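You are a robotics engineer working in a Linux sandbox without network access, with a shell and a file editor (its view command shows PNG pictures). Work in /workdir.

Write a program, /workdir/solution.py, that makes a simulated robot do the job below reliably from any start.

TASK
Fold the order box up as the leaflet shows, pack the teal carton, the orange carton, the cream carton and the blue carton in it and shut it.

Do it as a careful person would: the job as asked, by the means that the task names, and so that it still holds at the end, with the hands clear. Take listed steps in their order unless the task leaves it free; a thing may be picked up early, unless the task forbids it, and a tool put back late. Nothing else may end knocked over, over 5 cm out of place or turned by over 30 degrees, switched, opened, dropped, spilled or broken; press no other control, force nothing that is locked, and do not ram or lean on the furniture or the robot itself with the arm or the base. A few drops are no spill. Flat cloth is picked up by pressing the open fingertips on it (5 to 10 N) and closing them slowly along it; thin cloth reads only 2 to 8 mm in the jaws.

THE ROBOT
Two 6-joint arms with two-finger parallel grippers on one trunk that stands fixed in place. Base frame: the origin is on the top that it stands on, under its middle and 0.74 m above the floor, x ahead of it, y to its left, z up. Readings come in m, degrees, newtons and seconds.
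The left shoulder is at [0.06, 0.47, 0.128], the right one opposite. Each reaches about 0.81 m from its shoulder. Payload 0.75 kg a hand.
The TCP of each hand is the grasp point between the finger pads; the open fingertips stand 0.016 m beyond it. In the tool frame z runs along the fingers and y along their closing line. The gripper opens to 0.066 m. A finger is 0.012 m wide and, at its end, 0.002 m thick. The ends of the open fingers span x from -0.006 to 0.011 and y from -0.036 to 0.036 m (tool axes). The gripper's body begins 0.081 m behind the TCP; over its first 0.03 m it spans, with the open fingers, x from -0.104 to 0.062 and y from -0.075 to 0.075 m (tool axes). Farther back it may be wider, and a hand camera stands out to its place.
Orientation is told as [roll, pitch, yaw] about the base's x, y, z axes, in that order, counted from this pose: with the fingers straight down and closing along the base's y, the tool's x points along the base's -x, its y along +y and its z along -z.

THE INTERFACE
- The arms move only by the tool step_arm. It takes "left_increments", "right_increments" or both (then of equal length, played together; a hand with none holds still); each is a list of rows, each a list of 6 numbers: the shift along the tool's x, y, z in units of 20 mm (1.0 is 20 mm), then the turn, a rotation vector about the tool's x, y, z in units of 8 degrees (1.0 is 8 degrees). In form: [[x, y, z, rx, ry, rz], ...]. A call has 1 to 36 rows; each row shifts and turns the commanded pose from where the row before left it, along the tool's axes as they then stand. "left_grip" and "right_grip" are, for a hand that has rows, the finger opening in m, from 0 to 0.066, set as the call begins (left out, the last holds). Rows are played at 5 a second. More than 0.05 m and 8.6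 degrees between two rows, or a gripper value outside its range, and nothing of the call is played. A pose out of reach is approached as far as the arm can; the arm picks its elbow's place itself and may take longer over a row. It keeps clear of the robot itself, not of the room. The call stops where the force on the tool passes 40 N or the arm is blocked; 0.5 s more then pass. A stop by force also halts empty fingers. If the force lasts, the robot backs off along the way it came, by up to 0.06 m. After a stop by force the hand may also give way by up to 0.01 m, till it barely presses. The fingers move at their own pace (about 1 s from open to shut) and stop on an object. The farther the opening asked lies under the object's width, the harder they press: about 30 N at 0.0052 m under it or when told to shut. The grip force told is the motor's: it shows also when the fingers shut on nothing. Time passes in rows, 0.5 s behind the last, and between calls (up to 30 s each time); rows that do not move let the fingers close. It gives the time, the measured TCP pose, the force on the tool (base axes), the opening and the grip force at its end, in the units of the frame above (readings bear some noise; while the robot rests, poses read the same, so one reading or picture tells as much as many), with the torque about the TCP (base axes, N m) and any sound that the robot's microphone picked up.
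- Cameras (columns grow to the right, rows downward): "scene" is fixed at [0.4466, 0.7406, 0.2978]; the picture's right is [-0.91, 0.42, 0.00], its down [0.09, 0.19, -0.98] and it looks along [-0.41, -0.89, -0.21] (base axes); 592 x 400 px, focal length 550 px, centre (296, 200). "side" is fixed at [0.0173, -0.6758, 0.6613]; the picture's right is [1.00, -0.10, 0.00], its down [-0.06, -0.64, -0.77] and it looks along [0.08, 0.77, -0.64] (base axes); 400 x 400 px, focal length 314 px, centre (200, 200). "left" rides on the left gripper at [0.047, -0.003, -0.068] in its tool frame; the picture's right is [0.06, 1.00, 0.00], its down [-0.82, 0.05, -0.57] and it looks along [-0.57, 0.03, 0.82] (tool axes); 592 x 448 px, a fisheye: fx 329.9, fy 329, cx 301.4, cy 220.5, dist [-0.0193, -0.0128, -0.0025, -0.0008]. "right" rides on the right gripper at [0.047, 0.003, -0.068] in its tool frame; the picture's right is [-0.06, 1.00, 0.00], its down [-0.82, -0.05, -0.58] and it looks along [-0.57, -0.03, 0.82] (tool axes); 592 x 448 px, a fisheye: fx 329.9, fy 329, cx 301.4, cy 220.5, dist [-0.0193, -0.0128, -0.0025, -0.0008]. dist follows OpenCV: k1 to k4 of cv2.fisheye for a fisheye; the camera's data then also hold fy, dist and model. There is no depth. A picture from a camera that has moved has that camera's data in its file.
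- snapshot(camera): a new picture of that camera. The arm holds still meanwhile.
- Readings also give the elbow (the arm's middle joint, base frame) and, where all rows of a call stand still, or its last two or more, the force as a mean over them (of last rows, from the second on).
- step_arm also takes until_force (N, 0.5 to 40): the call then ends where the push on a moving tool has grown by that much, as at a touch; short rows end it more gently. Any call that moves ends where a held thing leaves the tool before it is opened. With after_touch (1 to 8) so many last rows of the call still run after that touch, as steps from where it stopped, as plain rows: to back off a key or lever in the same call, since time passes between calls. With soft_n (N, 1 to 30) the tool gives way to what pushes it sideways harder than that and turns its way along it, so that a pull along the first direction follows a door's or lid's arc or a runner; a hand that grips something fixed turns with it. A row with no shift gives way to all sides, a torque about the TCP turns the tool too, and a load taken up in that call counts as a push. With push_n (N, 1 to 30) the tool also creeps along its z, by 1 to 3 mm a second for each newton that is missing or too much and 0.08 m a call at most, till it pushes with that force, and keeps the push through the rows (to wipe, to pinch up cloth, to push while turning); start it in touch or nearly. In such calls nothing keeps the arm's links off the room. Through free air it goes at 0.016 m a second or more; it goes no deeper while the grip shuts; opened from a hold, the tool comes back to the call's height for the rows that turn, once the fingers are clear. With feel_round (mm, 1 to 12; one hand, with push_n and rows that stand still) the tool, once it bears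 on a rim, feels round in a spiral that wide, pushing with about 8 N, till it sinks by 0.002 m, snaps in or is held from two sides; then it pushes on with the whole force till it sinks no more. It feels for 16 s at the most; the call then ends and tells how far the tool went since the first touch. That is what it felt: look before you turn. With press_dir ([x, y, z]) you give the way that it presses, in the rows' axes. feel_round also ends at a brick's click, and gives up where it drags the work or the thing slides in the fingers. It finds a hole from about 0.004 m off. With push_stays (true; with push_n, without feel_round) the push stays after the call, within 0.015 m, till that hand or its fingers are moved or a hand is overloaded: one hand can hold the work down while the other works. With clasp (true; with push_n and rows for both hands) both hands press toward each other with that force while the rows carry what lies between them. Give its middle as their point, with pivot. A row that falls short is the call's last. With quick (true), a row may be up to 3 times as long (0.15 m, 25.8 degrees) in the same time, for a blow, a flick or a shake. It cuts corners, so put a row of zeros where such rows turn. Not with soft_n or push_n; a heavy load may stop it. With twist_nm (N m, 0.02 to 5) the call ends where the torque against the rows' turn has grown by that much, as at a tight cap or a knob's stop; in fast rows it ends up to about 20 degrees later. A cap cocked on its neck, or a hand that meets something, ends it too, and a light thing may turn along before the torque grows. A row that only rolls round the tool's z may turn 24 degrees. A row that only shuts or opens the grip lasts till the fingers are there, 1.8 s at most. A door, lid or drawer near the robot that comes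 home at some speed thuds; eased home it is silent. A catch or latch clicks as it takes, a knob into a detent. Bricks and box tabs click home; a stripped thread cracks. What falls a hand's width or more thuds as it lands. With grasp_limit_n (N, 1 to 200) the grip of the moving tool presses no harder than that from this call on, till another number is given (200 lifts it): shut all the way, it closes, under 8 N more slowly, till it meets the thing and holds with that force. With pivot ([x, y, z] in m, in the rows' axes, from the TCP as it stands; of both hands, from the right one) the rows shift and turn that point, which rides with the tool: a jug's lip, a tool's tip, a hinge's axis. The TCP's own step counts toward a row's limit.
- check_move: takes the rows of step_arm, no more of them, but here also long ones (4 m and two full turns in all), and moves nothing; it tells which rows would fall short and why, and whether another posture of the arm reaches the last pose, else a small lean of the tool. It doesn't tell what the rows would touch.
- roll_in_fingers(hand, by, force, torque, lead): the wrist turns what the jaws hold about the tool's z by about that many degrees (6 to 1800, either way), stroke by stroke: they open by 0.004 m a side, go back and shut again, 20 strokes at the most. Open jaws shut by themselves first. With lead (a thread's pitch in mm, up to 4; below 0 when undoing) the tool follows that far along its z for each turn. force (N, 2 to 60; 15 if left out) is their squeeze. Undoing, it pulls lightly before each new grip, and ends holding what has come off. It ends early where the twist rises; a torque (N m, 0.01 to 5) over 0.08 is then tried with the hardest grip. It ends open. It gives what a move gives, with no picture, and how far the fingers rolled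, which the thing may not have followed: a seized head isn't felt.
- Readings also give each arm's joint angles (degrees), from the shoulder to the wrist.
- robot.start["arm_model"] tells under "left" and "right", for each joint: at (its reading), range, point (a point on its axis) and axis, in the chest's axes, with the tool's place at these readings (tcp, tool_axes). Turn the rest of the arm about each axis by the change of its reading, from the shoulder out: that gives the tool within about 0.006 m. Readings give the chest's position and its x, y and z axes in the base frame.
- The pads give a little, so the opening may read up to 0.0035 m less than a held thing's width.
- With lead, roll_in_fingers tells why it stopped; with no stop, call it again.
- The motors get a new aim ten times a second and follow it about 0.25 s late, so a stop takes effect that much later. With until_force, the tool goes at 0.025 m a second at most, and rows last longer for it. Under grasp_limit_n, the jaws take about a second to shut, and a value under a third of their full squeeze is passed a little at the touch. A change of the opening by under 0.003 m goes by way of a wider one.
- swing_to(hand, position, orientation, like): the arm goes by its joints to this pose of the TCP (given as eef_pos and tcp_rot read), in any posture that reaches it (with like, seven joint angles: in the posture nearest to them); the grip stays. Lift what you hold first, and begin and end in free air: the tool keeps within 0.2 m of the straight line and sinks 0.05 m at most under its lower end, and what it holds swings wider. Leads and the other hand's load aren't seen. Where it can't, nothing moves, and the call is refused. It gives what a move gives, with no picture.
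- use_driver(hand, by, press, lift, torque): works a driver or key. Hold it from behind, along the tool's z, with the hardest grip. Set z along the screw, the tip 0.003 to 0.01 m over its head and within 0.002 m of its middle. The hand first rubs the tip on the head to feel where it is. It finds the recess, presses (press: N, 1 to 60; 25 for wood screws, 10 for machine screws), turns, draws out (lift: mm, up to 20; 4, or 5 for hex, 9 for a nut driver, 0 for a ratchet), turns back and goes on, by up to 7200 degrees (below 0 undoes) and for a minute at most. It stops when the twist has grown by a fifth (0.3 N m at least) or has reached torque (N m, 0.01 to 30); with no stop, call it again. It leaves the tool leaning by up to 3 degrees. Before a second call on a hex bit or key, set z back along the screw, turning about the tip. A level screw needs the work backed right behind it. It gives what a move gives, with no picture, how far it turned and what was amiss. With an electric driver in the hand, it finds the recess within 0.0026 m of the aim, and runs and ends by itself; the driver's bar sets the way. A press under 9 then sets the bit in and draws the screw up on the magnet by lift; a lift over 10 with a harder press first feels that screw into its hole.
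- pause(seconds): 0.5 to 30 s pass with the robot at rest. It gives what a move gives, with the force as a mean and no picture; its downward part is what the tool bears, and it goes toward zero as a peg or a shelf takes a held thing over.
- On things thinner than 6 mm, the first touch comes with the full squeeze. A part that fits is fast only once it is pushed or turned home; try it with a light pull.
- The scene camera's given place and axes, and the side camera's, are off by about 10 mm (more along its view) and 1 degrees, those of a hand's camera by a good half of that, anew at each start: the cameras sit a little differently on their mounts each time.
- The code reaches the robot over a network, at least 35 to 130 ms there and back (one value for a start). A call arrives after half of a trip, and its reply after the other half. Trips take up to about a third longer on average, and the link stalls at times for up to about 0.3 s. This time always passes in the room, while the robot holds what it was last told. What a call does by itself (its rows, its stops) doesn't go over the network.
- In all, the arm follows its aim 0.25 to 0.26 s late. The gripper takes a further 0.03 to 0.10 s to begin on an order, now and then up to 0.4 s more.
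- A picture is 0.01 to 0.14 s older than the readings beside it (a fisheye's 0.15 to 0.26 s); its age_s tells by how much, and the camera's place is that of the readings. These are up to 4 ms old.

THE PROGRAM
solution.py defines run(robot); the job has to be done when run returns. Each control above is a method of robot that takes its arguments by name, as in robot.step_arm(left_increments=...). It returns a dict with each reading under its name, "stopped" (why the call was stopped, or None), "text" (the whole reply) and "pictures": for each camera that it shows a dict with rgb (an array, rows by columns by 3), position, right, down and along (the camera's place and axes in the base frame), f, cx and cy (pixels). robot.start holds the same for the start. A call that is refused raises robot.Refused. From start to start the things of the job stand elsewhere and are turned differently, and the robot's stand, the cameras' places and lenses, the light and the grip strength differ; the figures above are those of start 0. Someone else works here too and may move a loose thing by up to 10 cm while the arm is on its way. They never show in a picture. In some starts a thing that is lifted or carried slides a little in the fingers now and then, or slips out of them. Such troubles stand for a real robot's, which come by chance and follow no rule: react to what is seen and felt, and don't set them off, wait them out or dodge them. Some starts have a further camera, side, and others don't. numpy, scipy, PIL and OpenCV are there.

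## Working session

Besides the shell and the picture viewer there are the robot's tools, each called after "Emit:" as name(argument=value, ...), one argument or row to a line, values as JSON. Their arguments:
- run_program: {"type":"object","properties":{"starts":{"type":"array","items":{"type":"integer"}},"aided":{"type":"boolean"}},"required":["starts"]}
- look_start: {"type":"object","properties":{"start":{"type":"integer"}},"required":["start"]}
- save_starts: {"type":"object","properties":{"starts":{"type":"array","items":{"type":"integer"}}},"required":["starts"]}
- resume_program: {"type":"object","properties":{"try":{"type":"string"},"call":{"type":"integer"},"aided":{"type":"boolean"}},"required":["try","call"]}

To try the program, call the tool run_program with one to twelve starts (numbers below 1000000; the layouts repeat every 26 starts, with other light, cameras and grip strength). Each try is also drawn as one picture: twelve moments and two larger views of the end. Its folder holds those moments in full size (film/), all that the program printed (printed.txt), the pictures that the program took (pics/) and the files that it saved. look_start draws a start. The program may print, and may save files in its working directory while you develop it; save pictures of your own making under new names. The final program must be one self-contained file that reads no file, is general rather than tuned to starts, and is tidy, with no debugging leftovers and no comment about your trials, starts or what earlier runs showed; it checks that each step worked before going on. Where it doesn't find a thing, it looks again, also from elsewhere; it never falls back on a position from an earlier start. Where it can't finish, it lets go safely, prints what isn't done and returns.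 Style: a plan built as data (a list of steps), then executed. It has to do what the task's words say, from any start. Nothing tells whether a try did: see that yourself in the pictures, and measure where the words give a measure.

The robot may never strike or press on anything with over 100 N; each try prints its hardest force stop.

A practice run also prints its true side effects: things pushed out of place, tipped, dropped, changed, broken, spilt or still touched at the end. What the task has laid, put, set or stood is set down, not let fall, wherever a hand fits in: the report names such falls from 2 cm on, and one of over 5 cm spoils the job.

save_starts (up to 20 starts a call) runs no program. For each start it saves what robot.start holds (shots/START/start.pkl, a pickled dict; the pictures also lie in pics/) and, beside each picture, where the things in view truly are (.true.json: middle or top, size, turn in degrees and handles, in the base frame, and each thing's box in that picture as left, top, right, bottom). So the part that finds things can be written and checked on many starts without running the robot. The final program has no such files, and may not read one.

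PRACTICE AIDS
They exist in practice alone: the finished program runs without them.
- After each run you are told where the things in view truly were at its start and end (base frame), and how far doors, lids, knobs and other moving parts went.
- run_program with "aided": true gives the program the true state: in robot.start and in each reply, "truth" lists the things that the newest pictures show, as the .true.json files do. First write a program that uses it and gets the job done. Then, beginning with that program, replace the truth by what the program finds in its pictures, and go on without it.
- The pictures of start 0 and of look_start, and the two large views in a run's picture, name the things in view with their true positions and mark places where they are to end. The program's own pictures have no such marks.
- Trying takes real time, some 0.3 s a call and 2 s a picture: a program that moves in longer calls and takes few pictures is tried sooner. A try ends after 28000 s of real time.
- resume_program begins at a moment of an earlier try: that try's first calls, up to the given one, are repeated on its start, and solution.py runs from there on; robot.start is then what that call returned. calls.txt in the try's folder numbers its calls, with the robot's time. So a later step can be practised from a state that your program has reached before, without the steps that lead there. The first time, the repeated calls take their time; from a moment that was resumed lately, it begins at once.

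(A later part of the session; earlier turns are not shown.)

```bash
cd /workdir; cat dev/p4_vision.py dev/p5_room.py
```

```text
# ---------------------------------------------------------------- seeing

class View:
    """A picture of a hand camera, with the readings of its arm."""

    def __init__(self, picture, arm):
        self.arm, self.q, self.way, self.width = arm, arm.q.copy(), arm.way.copy(), arm.width
        self.torque = arm.weight_torque(self.q)
        self.rgb = np.asarray(picture["rgb"]).astype(np.float32)
        self.focal, self.centre = np.array([picture["f"], picture["fy"]]), np.array([picture["cx"], picture["cy"]])
        self.dist = np.asarray(picture["dist"], float)
        self.grey = gaussian_filter(self.rgb.mean(axis=2), 0.6)
        self.white = float(np.percentile(self.rgb.min(axis=2), 92))
        dark = gaussian_filter(self.rgb.max(axis=2), 1.0) < max(45.0, 0.36 * self.white)
        dark = cv2.morphologyEx(dark.astype(np.uint8), cv2.MORPH_OPEN, np.ones((15, 15), np.uint8))
        self.blocked = cv2.dilate(dark, np.ones((11, 11), np.uint8))  # by the fingers or the lens's rim

    def camera(self, errors=None):
        arm = self.arm
        errors = arm.errors if errors is None else errors
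        return arm.chain(self.q + arm.deviation(self.torque, self.way, errors))[0] @ arm.mount(errors)

    def pixels(self, points):
        """Pixels of points in the camera's frame."""
        off = np.hypot(points[..., 0], points[..., 1]) + 1e-12
        angle = np.arctan2(off, points[..., 2])
        square, k = np.minimum(angle, 1.2) ** 2, self.dist
        radius = angle * (1 + square * (k[0] + square * (k[1] + square * (k[2] + square * k[3]))))
        return self.centre + self.focal * points[..., :2] * (radius / off)[..., None]

    def rays(self, pixels):
        lens = np.array([[self.focal[0], 0, self.centre[0]], [0, self.focal[1], self.centre[1]], [0, 0, 1]])
        flat = cv2.fisheye.undistortPoints(np.asarray(pixels, float).reshape(-1, 1, 2), lens, self.dist).reshape(-1, 2)
        return np.c_[flat, np.ones(len(flat))]

    @staticmethod
    def sample(image, pixels, outside=np.nan, order=1):
        return map_coordinates(image, [pixels[..., 1], pixels[..., 0]], order=order, cval=outside)

    def from_above(self, grid):
        """Colours seen at the places of a grid in the base frame, and where there is a free view."""
        pixels = self.pixels(self.camera().inv() @ grid).astype(np.float32)
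        colours = cv2.remap(self.rgb, pixels[..., 0], pixels[..., 1], cv2.INTER_LINEAR)
        return colours, self.sample(self.blocked, pixels, outside=1, order=0) == 0


def finger_corners(view, side):
    """The two corners of one open fingertip (side -1: at the picture's left), in pixels."""
    light = gaussian_filter(view.rgb.max(axis=2), 0.7)
    roll = rot_z(3.4 if view.arm.name == "left" else -3.4)[:2, :2]
    shape = np.array([[60 * side, 26], [0, 0], [-4 * side, 29], [20 * side, 88]]) @ roll.T

    def along_edges(shape):
        rows = []
        for i in range(3):
            length = np.linalg.norm(shape[i + 1] - shape[i])
            way = (shape[i + 1] - shape[i]) / length
            rows += [(*(shape[i] + way * t), -side * way[1], side * way[0], i) for t in np.arange(5, length - 4, 2.0)]
        rows = np.array(rows)
        return rows[:, :2], rows[:, 2:4], rows[:, 4]

    points, normals, _ = along_edges(shape)
    shifts = np.stack(np.meshgrid(np.arange(-60, 61, 2) + 301 + side * 118, np.arange(96, 230, 2)), -1).reshape(-1, 1, 2)
    outer, inner = (np.log(view.sample(light, shifts + points + k * normals, 0) + 15) for k in (3, -3))
    score = np.minimum(outer - inner, 0.6).mean(axis=1)
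    if score.max() < 0.45:
        return None
    shape = shape + shifts[score.argmax(), 0]
    reach = np.arange(-6, 6.1, 0.25)
    for _ in range(2):
        points, normals, edge = along_edges(shape)
        profile = view.sample(light, points[:, None] + normals[:, None] * reach[:, None], 0)
        found = points + normals * reach[2:-2][(profile[:, 4:] - profile[:, :-4]).argmax(axis=1)][:, None]
        lines = [cv2.fitLine(found[edge == i].astype(np.float32), cv2.DIST_HUBER, 0.3, 0.01, 0.01).ravel() for i in range(3)]
        for i, (a, b) in enumerate(zip(lines, lines[1:]), 1):
            shape[i] = a[2:] + a[:2] * np.linalg.lstsq(np.array([a[:2], -b[:2]]).T, b[2:] - a[2:], rcond=None)[0][0]
        for i, line in ((0, lines[0]), (3, lines[2])):
            shape[i] = line[2:] + line[:2] * ((shape[i] - line[2:]) @ line[:2])
    return shape[1:3]


def fingertips_in_camera(view):
    """The middle of the open fingertips in the camera's frame, or None."""
    corners = [finger_corners(view, side) for side in (-1, 1)]
    if corners[0] is None or corners[1] is None:
        return None
    across, middles = view.arm.nominal_mount.R[1] * view.width, []
    for a, b in zip(view.rays(corners[0]), view.rays(corners[1])):
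        depth = np.linalg.lstsq(np.array([-a, b]).T, across, rcond=None)[0]
        middles.append((a * depth[0] + b * depth[1]) / 2)
    return np.mean(middles, axis=0) if abs(np.linalg.norm(middles[0] - middles[1]) - 0.0104) < 0.001 else None


def find_blank(views):
    """Rough pose of the flat blank: where its outline best covers what is white on the table."""
    cell = 0.004
    xs, ys = np.arange(-0.45, 0.75, cell), np.arange(-0.6, 0.6, cell)
    grid = np.stack([*np.meshgrid(xs, ys), np.full((len(ys), len(xs)), CARD)], -1)
    votes = np.zeros(grid.shape[:2], np.float32)
    for view in views:
        colours, free = view.from_above(grid)
        least = colours.min(axis=2)
        near = np.linalg.norm(grid - view.camera().p, axis=2) < 0.7
        white = np.percentile(least[free & near], 93)
        votes += (free & near) * np.where((least > 0.68 * white) & (least > 0.75 * colours.max(axis=2)), 1, -1)
    votes, best, half = np.clip(votes, -1, 1).astype(np.float32), (-np.inf, None), 82
    for yaw in np.arange(-180, 180, 3.0):
        mask = np.zeros((2 * half + 1,) * 2, np.uint8)
        for *_, outline in PANELS.values():
            cv2.fillPoly(mask, [np.round((outline @ rot_z(yaw)[:2, :2].T / cell + half) * 8).astype(np.int32)], 1, shift=3)
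        template = 2.0 * mask - cv2.dilate(mask, np.ones((13, 13), np.uint8))
        score = cv2.matchTemplate(votes, template.astype(np.float32), cv2.TM_CCORR) / np.abs(template).sum()
        row, column = np.unravel_index(score.argmax(), score.shape)
        if score.max() > best[0]:
            best = (score.max(), on_table(xs[column + half], ys[row + half], yaw))
    return best[1] if best[0] > 0.4 else None


def fit_flat(view, box, searches=(24, 14, 8, 4, 3)):
    """Pose of the camera in the frame of the flat blank and its information matrix; None if the edges do not fit."""
    points = np.c_[EDGE_PLACE, np.full(len(EDGE_PLACE), CARD)]
    outward = np.c_[EDGE_NORMAL, np.zeros(len(points))]
    along = np.cross(UP, outward)
    camera = box.inv() @ view.camera()
    for search in searches:
        seen = camera.inv()
        pixels = view.pixels(seen @ points)
        normal = (view.pixels(seen @ (points + along * 1e-4)) - pixels)[:, ::-1] * [1, -1]
        normal *= np.sign(((view.pixels(seen @ (points + outward * 1e-4)) - pixels) * normal).sum(axis=1))[:, None]
        normal /= np.linalg.norm(normal, axis=1)[:, None] + 1e-12
        reach = np.arange(-search - 1, search + 1.1, 0.25)
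        profile = view.sample(view.grey, pixels[:, None] + normal[:, None] * reach[:, None])
        drop = np.nan_to_num(profile[:, :-8] - profile[:, 8:])
        best = drop.argmax(axis=1)
        found = pixels + normal * reach[4:-4][best][:, None]
        free = view.sample(view.blocked, pixels, outside=1, order=0) == 0
        use = free & (view.sample(view.blocked, found, outside=1, order=0) == 0) & (drop.max(axis=1) > 0.08 * view.white)
        use &= (best > 0) & (best < drop.shape[1] - 1)
        if use.sum() < 60:
            return None

        def nudged(x):
            return Pose(camera.p + x[:3], exp_rot(x[3:]) @ camera.R)

        def misses(x):
            return np.r_[((view.pixels(nudged(x).inv() @ points[use]) - found[use]) * normal[use]).sum(axis=1),
                         x * search * [20, 20, 20, 5, 5, 5]]

        fit = least_squares(misses, np.zeros(6), loss="cauchy", f_scale=search * 0.15, x_scale=0.01, max_nfev=15)
        camera = nudged(fit.x)
    view.share = (np.abs(fit.fun[:-6]) < 0.8).sum() / free.sum()
    return (camera, fit.jac.T @ fit.jac) if view.share > 0.55 else None


def calibrate(arms, sightings, tips, boxes):
    """Fits the arms' errors and the poses of the blank to sightings: (view, number of the pose, camera, information)."""
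    count = len(ERROR_SPREAD)
    floor = np.diag(np.r_[[0.0005] * 3, np.radians([0.12] * 3)] ** 2)
    weights = [np.linalg.cholesky(np.linalg.inv(0.5 * np.linalg.inv(info) + floor)).T for *_, info in sightings]

    def unpack(x):
        errors = {arm: x[i * count:(i + 1) * count] * ERROR_SPREAD for i, arm in enumerate(arms)}
        moves = x[len(arms) * count:].reshape(-1, 3)
        return errors, [on_table(*(np.r_[box.p[:2], box.yaw] + move * [0.01, 0.01, 2])) for box, move in zip(boxes, moves)]

    def misses(x):
        errors, poses = unpack(x)
        rows = [x[:len(arms) * count]]
        for (view, number, camera, _), weight in zip(sightings, weights):
            model = poses[number].inv() @ view.camera(errors[view.arm])
            rows.append(weight @ np.r_[model.p - camera.p, log_rot(model.R @ camera.R.T)])
        rows += [(arm.mount(errors[arm]) @ tips[arm] - TIP - [0, 0, 0.0003]) / 0.0004 for arm in arms if arm in tips]
        return np.concatenate(rows)

    first = np.r_[np.concatenate([arm.errors / ERROR_SPREAD for arm in arms]), np.zeros(3 * len(boxes))]
    fit = least_squares(misses, first, loss="soft_l1", f_scale=2.0, max_nfev=8, diff_step=None)
    errors, poses = unpack(fit.x)
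    for arm in arms:
        arm.errors = errors[arm]
        arm.goal = arm.true_tool(arm.q_goal, arm.way) @ Pose(TIP)
    return poses, fit.fun[len(arms) * count:][:6 * len(sightings)].reshape(-1, 6)



# ---------------------------------------------------------------- room to move

def shell(low, high, heights, top_low=None, top_high=None):
    """Points on a tapered block of the hand; mm, across the fingertip frame and up from the fingertips."""
    sizes = np.r_[np.subtract(high, low), heights[1] - heights[0]]
    parts = np.stack(np.meshgrid(*(np.linspace(0, 1, int(size / 19) + 2) for size in sizes)), axis=-1).reshape(-1, 3)
    parts = parts[(parts % 1 == 0).any(axis=1)]
    a, b = (foot + np.subtract(top or foot, foot) * parts[:, 2:] for foot, top in ((low, top_low), (high, top_high)))
    return np.c_[a + (b - a) * parts[:, :2], -heights[0] - sizes[2] * parts[:, 2]] / 1000


FINGER = np.vstack([shell((-8, 0.5), (7, 4.5), (7, 65), (-32, 6), (23, 27)), shell((-32, 6), (23, 27), (77, 90), (-22, 8), (15, 27))])
BODY = np.vstack([shell((-30, -75), (16, 75), (90, 117)), shell((-45, -16), (28, 16), (132, 150)),
                  shell((-127, -27), (-45, 27), (110, 157)), shell((15, -11), (60, 11), (80, 110)),
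                  [(0.04 * np.cos(a), 0.04 * np.sin(a), -h) for a in np.arange(0, 6.2, 0.63) for h in np.arange(0.165, 0.25, 0.02)]])
FINGERS = 2 * len(FINGER)
MAST = [((0, 0, 0), (0, 0, 0.08), 0.046), ((0, 0, 0.09), (-0.2, 0, 0.59), 0.022)]
FEET = [(Pose([0.06, 0.4425 * side, 0]), np.array([-0.117, -0.101, -1]), np.array([0.117, 0.101, 0.1])) for side in (1, -1)]
ROOMY, TIGHT = 0.02, 0.004


def hand_points(width):
    """Points on the fingers, then on the hand's body, in the fingertip frame."""
    finger = FINGER + [0, width / 2, 0]
    return np.vstack([finger, finger * [1, -1, 1], BODY])


def arm_points(arm, q, tip, width):
    _, axes, joints = arm.chain(q)
    ring = 0.033 * np.array([turn(axes[3], angle) @ axes[2] for angle in np.arange(0, 6, 0.7)])
    return np.vstack([tip @ hand_points(width), (np.linspace(joints[2], joints[4], 16)[:, None] + ring).reshape(-1, 3)])


def gaps_to_rod(points, a, b, radius):
    along, off = np.subtract(b, a), points - a
    return np.linalg.norm(off - np.clip(off @ along / (along @ along), 0, 1)[..., None] * along, axis=-1) - radius


def gaps_to_block(points, pose, low, high):
    inside = (points - pose.p) @ pose.R
    off = np.maximum(np.maximum(low - inside, inside - high), 0)
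    return np.sqrt(np.einsum("...i,...i", off, off))


def gap_between(points, others):
    return min(cKDTree(others).query(points, distance_upper_bound=2 * ROOMY)[0].min(), 2 * ROOMY)


def panel_blocks(box, angles):
    return {name: (box @ pose, np.r_[PANELS[name][3].min(axis=0), 0], np.r_[PANELS[name][3].max(axis=0), CARD])
            for name, pose in panel_poses(angles).items()}


def box_points(angles):
    """Points round all panels, in the box frame."""
    return np.vstack([pose @ np.linspace([*a, CARD / 2], [*b, CARD / 2], int(np.linalg.norm(b - a) / 0.025) + 1, endpoint=False)
                      for name, pose in panel_poses(angles).items() for a, b in zip(PANELS[name][3], np.roll(PANELS[name][3], -1, 0))])


class Room:
    """The distance from any place to what stands round the box, and the stretch of x in which the table is."""
    CELL, LOW, HIGH = 0.004, np.array([-0.34, -0.62, 0.0]), np.array([0.7, 0.62, 0.32])

    def __init__(self, blocks, table):
        self.blocks, self.table = blocks, table
        grid = np.stack(np.meshgrid(*(np.arange(a, b, self.CELL, dtype=np.float32) for a, b in zip(self.LOW, self.HIGH)), indexing="ij"), -1)
        self.field = np.empty(grid.shape[:3], np.float32)
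        for field, points in zip(self.field, grid):
            mast = [np.where(points[..., 2] > 0.014, gaps_to_rod(points, *rod), 1) for rod in MAST]  # flat card slides under it
            field[:] = np.min(mast + [gaps_to_block(points, *foot) for foot in FEET]
                              + [2 * gaps_to_block(points, *block) for block in blocks], axis=0)

    def gaps(self, points, frame=Pose([0, 0, 0])):
        """Distances at points that are given in a frame."""
        cells = points.reshape(-1, 3) @ np.float32(frame.R.T / self.CELL) + np.float32((frame.p - self.LOW) / self.CELL + 0.5)
        return self.field.take(np.ravel_multi_index(cells.astype(int).T, self.field.shape, mode="clip")).reshape(points.shape[:-1])

    def for_box(self, box, points, borne):
        """Room round the box's points; 0 unless the table bears certain others."""
        x = (box @ borne)[:, 0]
        return self.gaps(points, box).min() if self.table[0] < x.min() and x.max() < self.table[1] else 0.0


class Reach:
    """One way for a hand to do a job: the fingertip poses that mark it (box frame), the opening and a style."""

    def __init__(self, poses, width, cost=0.0, **style):
        self.poses, self.width, self.cost = poses, width, cost
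        self.__dict__.update(style)


class Ways:
    """The reaches that keep clear of the box, which passes through states meanwhile. The fingers may touch some panels.

    A help is given since a certain pose of the working hand."""

    def __init__(self, angles, reaches, states, touched, since=0):
        self.since = since
        P, R = (np.array([[getattr(pose, part) for pose in reach.poses] for reach in reaches]) for part in "pR")
        points = np.array([hand_points(reach.width) for reach in reaches])[:, None] @ R.swapaxes(2, 3) + P[:, :, None]
        room = np.minimum(ROOMY, points[:, :, FINGERS:, 2].min(axis=(1, 2)))
        for i, state in enumerate(states):
            for name, block in panel_blocks(Pose([0, 0, 0]), {**angles, **state}).items():
                gaps = gaps_to_block(points[:, min(i, P.shape[1] - 1)], *block)
                room = np.minimum(room, 2 * gaps[:, FINGERS:].min(axis=1))
                if name not in touched:
                    room = np.minimum(room, 4 * gaps[:, :FINGERS].min(axis=1))
        keep = room > TIGHT
        self.reaches, self.room, self.P, self.R = [r for r, k in zip(reaches, keep) if k], room[keep], P[keep], R[keep]
        self.points, self.cost = points[keep].astype(np.float32), np.array([reach.cost for reach in self.reaches])

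    def rate(self, arm, box, room, wanted=True):
        """The least room of each reach, in m; a degree to a joint's limit counts as a millimetre."""
        least = np.where(wanted, self.room, 0)
        use = least > TIGHT
        least[use] = np.minimum(least[use], arm.postures(box @ self.P[use], box.R @ self.R[use])[1] / 1000)
        use = least > TIGHT
        least[use] = np.minimum(least[use], room.gaps(self.points[use], box).min(axis=(1, 2), initial=1))
        return least

    def take(self, number, arm, box):
        """A reach as an arm would do it; None if the robot's own guard round its feet would stop it."""
        reach = copy.copy(self.reaches[number])
        reach.arm, tips = arm, [box @ pose for pose in reach.poses]
        reach.q = arm.joints_along(*tips)
        reach.points = [arm_points(arm, q, tip, reach.width) for q, tip in zip(reach.q, tips)]
        as_read = np.vstack([arm.chain(q - arm.errors[:6])[0] @ (TIP + hand_points(reach.width)) for q in reach.q])
        return reach if min(gaps_to_block(as_read, *foot).min() for foot in FEET) > 0.002 else None


class Task:
    """The ways of a working hand, and those of the other hand for each help that it gives, for the box with certain angles."""

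    def __init__(self, angles, work, *helps, borne=(), hands=HANDS):
        self.work, self.helps, self.hands, self.apart = Ways(angles, *work), [Ways(angles, *ways) for ways in helps], hands, {}
        self.swept = np.unique(np.vstack([box_points({**angles, **state}) for state in work[1]]).round(4), axis=0).astype(np.float32)
        self.borne = np.array([(u, v, 0) for u, v in [*borne, *itertools.product((-0.08, 0.08), (-0.055, 0.055))]])

    def room_between(self, number, ways):
        """Room between one working reach and each helping one."""
        if (number, ways) not in self.apart:
            tree = cKDTree(self.work.points[number, ways.since:].reshape(-1, 3))
            self.apart[number, ways] = 1.5 * (tree.query(ways.points[:, :2], distance_upper_bound=0.022)[0].min(axis=(1, 2)) - 0.008)
        return self.apart[number, ways]

    def options(self, arms, box, room, fussy, count):
        """Some of the best choices: (merit, room, working arm, its reach's number, other arm, its best numbers for each help)."""
        found = []
        for arm, other in (arms, arms[::-1]):
            works = self.work.rate(arm, box, room, arm.name in self.hands)
            numbers = [i for i in np.argsort(fussy * self.work.cost - works) if works[i] > TIGHT][:count]
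            rates = [ways.rate(other, box, room, np.any([self.room_between(i, ways) > TIGHT for i in numbers], axis=0))
                     for ways in self.helps if numbers]
            for i in numbers:
                least, cost, ranks = works[i], self.work.cost[i], []
                for ways, rate in zip(self.helps, rates):
                    rooms = np.minimum(np.minimum(rate, self.room_between(i, ways)), works[i])
                    order = np.argsort(np.where(rooms > TIGHT, fussy * ways.cost - rooms, 1))[:count]
                    least, cost = min(least, rooms[order[0]]), cost + ways.cost[order[0]]
                    ranks.append(order[rooms[order] > TIGHT])
                if least > TIGHT:
                    found.append((least - fussy * cost, least, arm, i, other, ranks))
        return sorted(found, key=lambda choice: -choice[0])

    def room_at(self, arms, box, room):
        """How much room the task has with the box at a place."""
        round_box = room.for_box(box, self.swept, self.borne)
        found = round_box > TIGHT and self.options(arms, box, room, 0.25, 4)
        return min(found[0][1], round_box) if found else 0.0

    def choose(self, arms, box, room):
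        """The working reach and the helping ones."""
        for _, least, arm, i, other, ranks in self.options(arms, box, room, 1.0, 12):
            chosen = [self.work.take(i, arm, box)]
            for ways, numbers in zip(self.helps, ranks):
                helps = (ways.take(j, other, box) for j in numbers if chosen[0])
                chosen.append(next((reach for reach in helps if reach and
                                    gap_between(np.vstack(chosen[0].points[ways.since:]), np.vstack(reach.points)) > 0.01), None))
            if all(chosen):
                chosen[0].room = least
                return chosen
        raise Trouble("there is no room for the hands")


# The box has to be moved about for the hands to get at it. Its stations lie on a grid of x, y and yaw; costs are in seconds.
STATIONS = np.arange(-0.06, 0.39, 0.02), np.arange(-0.28, 0.29, 0.02), np.arange(-180.0, 180, 10)
NEIGHBOURS = [(step, 0.5 * np.linalg.norm(step)) for step in itertools.product((-1, 0, 1), repeat=3) if any(step)]
MOVE_COST = 14.0


def station(cell):
    return on_table(*(axis[i] for axis, i in zip(STATIONS, cell)))


def cell_of(box):
    (xs, ys, yaws), (x, y, _) = STATIONS, box.p
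    return np.abs(xs[1:-1] - x).argmin() + 1, np.abs(ys[1:-1] - y).argmin() + 1, np.abs(wrap(yaws - box.yaw)).argmin()


def over_stations(measure):
    shape = [len(axis) for axis in STATIONS]
    values = np.zeros(shape)
    values[1:-1, 1:-1] = np.reshape([measure(station((i + 1, j + 1, k))) for i, j, k in np.ndindex(*np.add(shape, [-2, -2, 0]))],
                                    np.add(shape, [-2, -2, 0]))
    return values


def cramp_cost(room):
    return np.where(room > TIGHT, 70 * (1 - np.minimum(room / ROOMY, 1)) ** 2, np.inf)


class Chart:
    """Where to have the box for a task, so that it and all later ones cost the least."""

    def __init__(self, task, angles, arms, room, later):
        self.task, self.later = task, later
        self.points, self.borne = box_points(angles).astype(np.float32), task.borne[-4:]
        self.there = cramp_cost(over_stations(lambda box: task.room_at(arms, box, room))) + later
        self.toll = np.interp(over_stations(lambda box: room.for_box(box, self.points, self.borne)), [0, 0.005, 0.012, 0.024], [400, 30, 1, 0])
        self.toll[[0, -1]] = self.toll[:, [0, -1]] = np.inf
        self.effort = 1 if angles["left side"] > 50 else 3  # the flat blank is harder to move
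        self.moving, before = self.there, None
        while not np.array_equal(self.moving, before):
            before = self.moving
            via = np.min([np.roll(before, step, (0, 1, 2)) + self.effort * price for step, price in NEIGHBOURS], axis=0)
            self.moving = np.minimum(self.there, via + self.toll)
        self.total = np.minimum(self.there, self.moving + self.effort * MOVE_COST)

    def route(self, box):
        """The stations that lead from the box's place to the best one."""
        cells = [cell_of(box)]
        while self.moving[cells[-1]] < self.there[cells[-1]]:
            options = [(tuple(np.add(cells[-1], step) % self.there.shape), price) for step, price in NEIGHBOURS]
            cells.append(min(options, key=lambda option: self.moving[option[0]] + self.effort * option[1])[0])
        return [station(cell) for cell in cells[1:] or cells]
```

```bash
cd /workdir; cat dev/p6_ways.py dev/p8_plan.py dev/devlib.py
```

```text
# ---------------------------------------------------------------- ways to place the hands (box frame)

HOVER = 0.065
LID_MIDDLE = 0.19
FRONT_LENGTH, FLAP_LENGTH, PRISE_WIDTH = 0.101, 0.0398, 0.06
EVERYTHING = set(PANELS)


def crease_frame(name):
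    """Origin on the table under the middle of a crease of the flat blank; x points across it toward the parent panel."""
    _, point, axis, _ = PANELS[name]
    inward = np.cross(axis, UP)
    return Pose(point * [1, 1, 0] + [0, LID_MIDDLE * ("wing" in name), 0], np.c_[inward, np.cross(UP, inward), UP])


def rear_finger(x, z, lean, spin, width, push=(0, 0), skew=0.0):
    """Hand pose in a crease frame that has the tip of the rear finger at x, z; for a width below 0, of the front finger."""
    R = hand_rot(skew, lean, spin)
    return Pose(np.array([x, 0, z]) + R[:, 1] * np.sign(spin) * width / 2, R, (push[0], 0, push[1]))


def on_arc(angle, radius, behind):
    """x and z of a point behind a panel that stands at an angle."""
    c, s = np.cos(np.radians(angle)), np.sin(np.radians(angle))
    return -radius * c - behind * s, CARD / 2 + radius * s - behind * c


def arc_force(angle, along, across):
    c, s = np.cos(np.radians(angle)), np.sin(np.radians(angle))
    return along * c + across * s, -along * s + across * c


def astride(name, place, heading, spin, angles):
    """Hand pose with a panel between the fingertips, which lie at a place of the flat sheet and point along a heading on it."""
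    z, y = rot_z(heading)[:, 0], UP * np.sign(spin)
    return panel_poses(angles)[name] @ Pose([*place, CARD / 2], np.c_[np.cross(y, z), y, z])


def with_hover(poses, height=HOVER):
    return [poses[0].shifted(UP * height)] + poses


def parking_place(arm):
    return Pose([0.27, arm.shoulder[1] * 0.85, 0.2], hand_rot(0))


def presses(places, states, touched, motions=(), leans=(15, 30, 42)):
    """Shut fingers that press on a flat part at one of these places; with motions, they take it along."""
    turns = [(heading, lean, spin) for heading in range(0, 360, 30) for lean in (0, *leans) for spin in (0, 90, -90, 180)
             if lean or not spin]
    reaches = []
    for number, (u, v) in enumerate(places):
        for heading, lean, spin in turns:
            pose = Pose([u, v, CARD], hand_rot(heading, lean, spin))
            poses = with_hover([pose]) + [motion @ pose for motion in motions]
            reaches.append(Reach(poses, 0.0, 0.002 * number + (lean / 42) ** 2 * 0.006))
    return reaches, states[:1] + states, touched


def clamps(angles, states, touched, motions=()):
    """Fingers that grip a wall from above: the rolled front wall, or else a side. With motions, they take it along."""
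    if angles["top"] + angles["inner"] > 160:
        grips = [("front", (u, -0.095), 90, 0.0035) for u in (0, 0.04, -0.04, 0.07, -0.07)]
    else:
        grips = [(name, (su * 0.123, v), 90 + 90 * su, 0) for v in (0, 0.035, -0.035)
                 for name, su in (("left side", -1), ("right side", 1)) if angles[name] > 50]
    reaches = []
    for number, (name, place, heading, inward) in enumerate(grips):
        for tilt, spin in itertools.product((0, 15, -15, 30, -30, 42, -42), (1, -1)):
            pose = astride(name, place, heading + tilt, spin, angles).shifted([0, inward, 0])
            poses = with_hover([pose], 0.045) + [motion @ pose for motion in motions]
            reaches.append(Reach(poses, 0.03, 0.0005 * number + (tilt / 42) ** 2 * 0.004))
    return reaches, states[:1] + states, touched


def moving_task(angles, motions):
    """One hand takes the box along by a wall; as long as it has none, both press on it."""
    if angles["left side"] > 50:
        return Task(angles, clamps(angles, [{}], EVERYTHING, motions))
    return Task(angles, *(presses(places, [{}], EVERYTHING, motions, (15, 30))
                          for places in ([(0, -0.03), (0.05, -0.03), (-0.05, -0.03)], [(0, 0.22), (0.05, 0.2), (-0.05, 0.2)])))


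def prising(frame, spin, x, z, push=(0, 0)):
    """Hand pose with the rear fingertip at x, z; the front one stays just clear of the card till the hand has tilted over."""
    return frame @ rear_finger(x, z, 8.5 - min(20, 52 * z / PRISE_WIDTH), spin, PRISE_WIDTH, push)


def edge_height(name, angles):
    """How high a panel's free edge stands over the table."""
    _, point, axis, outline = PANELS[name]
    farthest = outline[(outline @ np.cross(UP, axis)[:2]).argmax()]
    return (panel_poses(angles)[name] @ [*farthest, 0])[2]


def panel_task(angles, name, top, **_):
    """A finger prises a flat panel up by its edge, gets under it and carries it over."""
    reaches, frame, parent = [], crease_frame(name), PANELS[name][0]
    length = WALL if parent == "floor" else FLAP_LENGTH
    for spin, lean, skew in itertools.product((90, -90), (40, 32), (0, 12, -12, 25, -25, 35, -35)):
        carry = [frame @ rear_finger(*on_arc(angle, radius, 0), lean, spin, 0.055, skew=skew)
                 for angle, radius in ((0, length + 0.012), (top / 2, length - 0.01), (top, length - 0.01))]
        reaches.append(Reach(with_hover([prising(frame, spin, -length, 0), prising(frame, spin, 0.006 - length, 0.022)] + carry), 0.055, abs(skew) / 5000 + (40 - lean) / 4000,
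                             frame=frame, length=length, spin=spin, lean=lean, skew=skew))
    children = [child for child in PANELS if PANELS[child][0] == name]
    states = [{name: angle} for angle in (0, 0, 30, 10, top / 2)] + [{name: top, **dict.fromkeys(children, -45)}]
    places = [(frame @ [x, y, 0])[:2] for x, y in ((0.08, 0), (0.11, 0), (0.06, 0), (0.09, 0.025), (0.09, -0.025))]
    touched = {name, parent, *children}
    return Task(angles, (reaches, states, touched), presses(places, states[::5], {parent, "back"}),
                borne=[frame.p[:2], *places[3:]])


def ear_task(angles, name, top):
    """Fingers astride an ear turn it about its crease."""
    side, (su, sv) = PANELS[name][0], np.sign(PANELS[name][3][0])
    states = [{}, {name: 0}] + [{name: angle, side: 88} for angle in np.linspace(0, top, 5)[1:]]
    reaches = []
    for spin, tilt in itertools.product((1, -1), (0, 15, -15, 28)):
        grip = dict(name=name, place=(su * 0.129, sv * 0.104), heading=90 + 90 * su + su * sv * tilt, spin=spin)
        poses = with_hover([astride(**grip, angles={**angles, **state}) for state in states[1:]], 0.04)
        reaches.append(Reach(poses, 0.02, abs(tilt) / 4000, grip=grip))
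    places = [(-0.05 * su, 0), (0, -0.04 * sv), (0, 0.17)]
    return Task(angles, (reaches, states, {name, side}), presses(places, states[::5], {"floor", "lid"}), borne=places)


def roll_state(front, bend):
    """The inner wall's crease takes most of a bend till that wall meets the ears."""
    top = np.interp(bend, [0, 50, 145, 180], [0, 14, 25, 90])
    return {"front": front, "top": top, "inner": bend - top}


def inner_wall_fork(spin, front, bend):
    return astride("inner", (0, -0.136), 90, spin, roll_state(front, bend))


def bend_task(angles):
    """Fingers prise the front wall up, take its inner wall between them and bend that over."""
    reaches, frame = [], crease_frame("front")
    for spin, bend in itertools.product((90, -90), (105, 95, 85)):
        poses = [prising(frame, spin, -FRONT_LENGTH, 0), prising(frame, spin, 0.006 - FRONT_LENGTH, 0.034),
                 frame @ rear_finger(-FRONT_LENGTH - 0.012, 0, 40, spin, 0.055)]
        poses += [inner_wall_fork(spin, *state) for state in ((20, 30), (64, 20), (36, bend - 6))]
        reaches.append(Reach(with_hover(poses), 0.04, (105 - bend) / 3000,
                             frame=frame, length=FRONT_LENGTH, spin=spin, lean=40, skew=0, bend=bend))
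    states = [roll_state(*state) for state in ((0, 0), (0, 0), (20, 0), (8, 0), (20, 30), (64, 20), (36, 95))]
    places = [(0, 0.03), (0.03, 0.03), (-0.03, 0.03), (0.05, 0.02), (-0.05, 0.02)]
    return Task(angles, (reaches, states, {"front", "top", "inner"}), presses(places, states[::6], {"floor"}), borne=[frame.p[:2]])


# The narrow top panel stays half open during the roll, so that the tabs pass over the floor; then it is pressed down.
# Angles of the three creases; the finger's distance from the last one, the hand's lean and its opening.
ROLL = [(24, 12, 30, 0.035, 20, 0.05), (60, 18, 38, 0.036, 20, 0.05), (88, 22, 42, 0.036, 18, 0.05), (90, 34, 60, 0.036, 10, 0.047),
        (90, 42, 72, 0.035, 5, 0.042), (90, 45, 90, 0.034, 2, 0.035), (90, 48, 107, 0.033, 0, 0.025), (90, 55, 120, 0.032, 0, 0.012)]


def rolling(u, spin, front, top, inner, distance, lean, width):
    """Hand pose with the front finger on the back of the inner wall."""
    frame = crease_frame("front")
    point = panel_poses({"front": front, "top": top, "inner": inner})["inner"] @ (PANELS["inner"][1] - [0, distance, CARD / 2])
    x, _, z = frame.inv() @ point
    return (frame @ rear_finger(x, z, lean, spin, -width)).shifted([u, 0, 0])


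def roll_task(angles):
    """Fingers push the front wall up and roll the inner wall over the ears; the other hand then presses on its top."""
    reaches = [Reach(with_hover([rolling(u, spin, *ROLL[i]).shifted([0, -0.03 * (i == 0), 0]) for i in (0, 2, 4, 7)], 0.04), 0.05,
                     abs(u) / 20, u=u, spin=spin) for u in (0, 0.03, -0.03) for spin in (90, -90)]
    states = [dict(zip(("front", "top", "inner"), ROLL[i])) for i in (0, 0, 2, 4, 7)]
    tops = [Reach(with_hover([Pose([side * u, -0.066, 0.0545], hand_rot(90 + 90 * side + skew, lean, spin))], 0.03), 0.0,
                  (lean + abs(skew) / 2) / 8000)
            for side, u, skew, lean, spin in itertools.product((1, -1), (0.06, 0.078), (0, 25, -25, 45, -45), (0, 15, 28, 40), (90, -90))]
    return Task(angles, (reaches, states, {"front", "top", "inner", "floor"}),
                presses([(0, 0.04), (0.035, 0.04), (-0.035, 0.04), (0, 0.1)], states[::2], {"floor", "back"}),
                (tops, states[-1:] * 2, EVERYTHING, -1))


def lid_task(angles):
    """Fingers take the folded flap and raise the lid by it."""
    reaches = []
    for spin, tilt, top in itertools.product((1, -1), (0, 15, -15, 30, -30), (50, 42, 35)):
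        grip = dict(name="flap", place=(0, 0.272), heading=tilt - 90, spin=spin)
        poses = with_hover([astride(**grip, angles={**angles, "back": angle}) for angle in (0, top / 2, top)], 0.045)
        reaches.append(Reach(poses, 0.03, abs(tilt) / 6000 + (50 - top) / 3000, grip=grip, top=top))
    states = [{"back": angle} for angle in (0, 0, 22, 45)]
    return Task(angles, (reaches, states, {"flap", "lid"}), presses([(0, 0), (0.04, 0), (-0.04, 0)], states[::3], {"floor"}))


def packing_task(angles, place, **_):
    """Fingers that close along the box's depth set a carton down in it."""
    reaches = [Reach(with_hover([Pose([*place, 0.012], hand_rot(180, lean, spin))], 0.075), 0.046, lean / 4000, lean=lean, spin=spin)
               for lean in (0, 12, 24) for spin in (0, 180)]
    return Task(angles, (reaches, [{}, {}], EVERYTHING))


def lid_push(back, lid, lean, spin, skew):
    """Hand pose with the shut fingertips on the outside of the lid."""
    return Pose(panel_poses({"back": back, "lid": lid})["lid"] @ [0, 0.232, -0.002], hand_rot(skew - 90, lean, spin))


CLOSING = [(25, 0, 1.0), (55, 0, 1.0), (90, 0, 0.8), (90, 25, 0.6), (90, 45, 0.45), (90, 70, 0.2), (90, 90, 0.1)]  # back, lid, lean


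def shut_task(angles):
    """Shut fingers get under the raised lid and push it over."""
    reaches = []
    for lean, spin, skew in itertools.product((60, 50), (0, 90, -90), (0, 20, -20, 40, -40)):
        poses = [lid_push(back, lid, lean * part, spin, skew) for back, lid, part in CLOSING]
        poses = with_hover([poses[0].shifted([0, 0.045, -0.012])] + poses, 0.04)
        reaches.append(Reach(poses, 0.0, abs(skew) / 8000 + (60 - lean) / 5000, lean=lean, spin=spin, skew=skew))
    states = [{"back": back, "lid": lid} for back, lid, _ in CLOSING[:1] * 2 + CLOSING]
    return Task(angles, (reaches, states, {"lid", "flap"}), clamps(angles, states[2:7:4], EVERYTHING - {"lid", "flap"}))


# ---------------------------------------------------------------- the plan

Step = collections.namedtuple("Step", "words task action settings result")


def make_plan():
    """The steps: what they are called, how the hands can do them, what they do, and the angles that they leave."""
    plan = [Step(f"fold the {side} side up", panel_task, "fold_panel", dict(name=f"{side} side", top=152, seconds=8),
                 {f"{side} side": 90, f"{side} front ear": -32, f"{side} back ear": -32}) for side in ("left", "right")]
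    plan += [Step(f"turn the {side} {end} ear in", ear_task, "fold_ear", dict(name=f"{side} {end} ear", top=160),
                  {f"{side} {end} ear": 86})
             for side, end in (("right", "front"), ("right", "back"), ("left", "back"), ("left", "front"))]
    plan += [Step("bend the front wall up", bend_task, "bend_front", {}, roll_state(24, 42)),
             Step("roll the inner wall into its slots", roll_task, "roll_front", {}, {**roll_state(90, 180), "left side": 90, "right side": 90})]
    plan += [Step(f"fold the {name} up", panel_task, "fold_panel", dict(name=name, top=160, seconds=6, **style), {name: 88})
             for name, style in (("left wing", {}), ("right wing", {}), ("flap", dict(squeeze=14, lifting=8)))]
    plan += [Step("raise the lid", lid_task, "raise_lid", {}, {"back": 22})]
    plan += [Step("shut the lid", shut_task, "shut", {}, {"back": 90, "lid": 90})]
    return plan


def make_charts(plan, angles, arms, room):
    """A chart for each step, worked out from the last one back."""
    befores, charts, later = [], [], np.zeros([len(axis) for axis in STATIONS])
    for step in plan:
        befores.append(angles)
        angles = {**angles, **step.result}
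    for step, before in zip(plan[::-1], befores[::-1]):
        charts.insert(0, Chart(step.task(before, **step.settings), before, arms, room, later))
        later = charts[0].total
    return charts
import glob,pickle,time,sys,os
for _f in sorted(glob.glob('/workdir/dev/p[0-9]*_*.py')): exec(compile(open(_f).read(),_f,'exec'))
np.set_printoptions(precision=2,suppress=True,linewidth=200)
class Spy:
    """wraps robot: counts calls, keeps truth"""
    def __init__(s,robot,n=0):
        s.robot=robot;s.start=robot.start;s.Refused=robot.Refused;s.n=n;s.truth={};s.take(robot.start);s.last=robot.start
    def take(s,r):
        s.fresh=set()
        for t in r.get('truth') or []: n=t['name'].replace('order box ','');s.truth[n]=t;s.fresh.add(n)
    def __getattr__(s,name):
        def f(**k):
            r=getattr(s.robot,name)(**k);s.n+=1
            if name!='check_move': s.take(r)
            if name not in('snapshot','check_move'): s.last=r
            x=[l for l in r['text'].split('\n') if not l.startswith(('left_','right_','t:','chest','left joints','right joints','stops so far','taken'))]
            if x and name!='check_move': print('  !!',s.n,x)
            return r
        return f
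    def box(s):
        t=s.truth['order box'];return on_table(t['centre'][0],t['centre'][1],t['yaw'])
    def ang(s):
        t=s.truth.get('order box')
        if not t: return ''
        return f"box {t['centre']} {t['yaw']} t{t['tilt']} "+' '.join(''.join(w[0] for w in n.split())+f"={t['now']:.0f}"+('' if n in s.fresh else '?') for n,t in s.truth.items() if abs(t.get('now',0))>.7)
def report(rig,tag,box=None,arms=None):
    o=[]
    for a in arms or rig.arms.values():
        B=(box or Pose([0,0,0])).inv()
        o.append(f"{a.name[0]} at{np.round((B@a.tip.p)*1e3).astype(int)} e{np.round(B.R@(a.tip.p-a.goal.p)*1e3,1)} F{np.round(B.R@a.force).astype(int)} w{a.width*1e3:.1f} g{a.squeeze:.1f}")
    print(rig.robot.n,tag,' | '.join(o),rig.robot.ang())
def dump(rig,extra=None):
    pickle.dump(({n:a.__dict__ for n,a in rig.arms.items()},extra,rig.robot.truth),open(f'state{rig.robot.n}.pkl','wb'));print('STATE',rig.robot.n)
def load(robot,run,n):
    d,extra,truth=pickle.load(open(glob.glob(f'/workdir/runs/{run}*/state{n}.pkl')[0],'rb'))
    rig=Rig.__new__(Rig);rig.robot=Spy(robot,n);rig.robot.truth={**truth,**rig.robot.truth};rig.arms={}
    for k,v in d.items(): a=Arm.__new__(Arm);a.__dict__.update(v);rig.arms[k]=a
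    return rig,extra

def room_for(layout,tray=None,leaf=None):
    if layout=='B': t=Pose([.12,-.23,0],rot_z(-90));leaf=Pose([leaf or .46,0,0],rot_y(30));table=(-.07,1)
    else: t=Pose([.135,.195,0],rot_z(90));leaf=Pose([leaf or -.19,0,0],rot_z(180)@rot_y(30));table=(-1,.30)
    if tray: t=on_table(*tray['centre'][:2],tray['yaw'])
    return Room([(t,np.array([-.087,-.102,0]),np.array([.087,.102,.024])),(leaf,np.array([0,-.4,0]),np.array([.2,.4,.33]))],table)
class Dev(Job):
    pics=True
    def look(s,arm=None):
        R=s.rig.robot
        for a in [arm] if arm else s.arms:
            if s.pics:
                pic=s.rig.picture(a.name)
                pickle.dump((pic,dict(a.__dict__),s.box,dict(s.angles),R.truth,R.fresh,s.off),open(f'view{R.n}.pkl','wb'))
        s.box=s.off@R.box()
        for n,t in R.truth.items():
            k={'front wall':'front','wall top':'top','inner wall':'inner','back wall':'back','lid flap':'flap'}.get(n,n.replace('lid ',''))
            if k in PANELS and 'now' in t and n in R.fresh: s.angles[k]=t['now']
    def choose(s,task):
        def d(x): p=x.poses[1];return f'{x.arm.name[0]} c{x.cost*1e3:.0f} {np.round(p.p*1e3).astype(int)} z{np.round(p.R[:,2],1)} x{np.round(p.R[:,0],1)} q5 {np.degrees(np.abs(x.q[:,4]).min()):.0f}'
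        r=Job.choose(s,task)
        print(f'   use room {r[0].room*1e3:.0f}',' || '.join(d(x) for x in r if x))
        return r
    def go(s,plan,charts):
        for step,chart in zip(plan,charts):
            try:
                s.bring(chart);s.step=step.words;getattr(s,step.action)(*s.choose(chart.task),**step.settings);s.after(step);s.say(step.words);s.save()
            except Trouble as e:
                s.say(f'FAILED {step.words} {e}');s.save();raise
    def after(s,step): pass
    def save(s): dump(s.rig,{k:v for k,v in s.__dict__.items() if k not in('rig','arms','room')})
    def say(s,tag): print('##',s.rig.robot.n,tag,s.rig.robot.ang())
def resume(robot,run,n,cls=None):
    rig,extra=load(robot,run,n);j=(cls or Dev).__new__(cls or Dev);j.rig=rig;j.arms=list(rig.arms.values())
    for a in j.arms: a.shoulder=a.chain(np.zeros(6))[2][1]
    j.holder=None
    if isinstance(extra,dict): j.__dict__.update(extra)
    else: j.box=extra;j.off=extra@rig.robot.box().inv();j.angles=dict.fromkeys(PANELS,0.)
    return j
def cached_charts(j,key,plan):
    import hashlib
    h=hashlib.md5(''.join(open(f).read() for f in sorted(glob.glob('/workdir/dev/p[56]_*.py'))).encode()+repr([(s.task.__name__,s.settings.get('top'),s.settings.get('place'),s.result) for s in plan]).encode()).hexdigest()[:8]
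    f=f'/workdir/tmp/charts_{key}_{h}.pkl'
    if os.path.exists(f): return pickle.load(open(f,'rb'))
    c=make_charts(plan,dict.fromkeys(PANELS,0.),j.arms,j.room)
    try: pickle.dump(c,open(f,'wb'))
    except OSError: pass
    return c

LOG=[]
_take=Rig.take
def _logged(rig,reply):
    r=_take(rig,reply)
    if isinstance(rig.robot,Spy):
        LOG.append((rig.robot.n,{n:dict(q=a.q.copy(),qc=a.q_command.copy(),way=a.way.copy(),F=a.force,M=reply[n+'_moment'],w=a.width,g=a.squeeze,push=a.goal.push,e=a.tip.p-a.goal.p) for n,a in rig.arms.items()}))
        pickle.dump(LOG,open('log.pkl','wb'))
    return r
Rig.take=_logged
```

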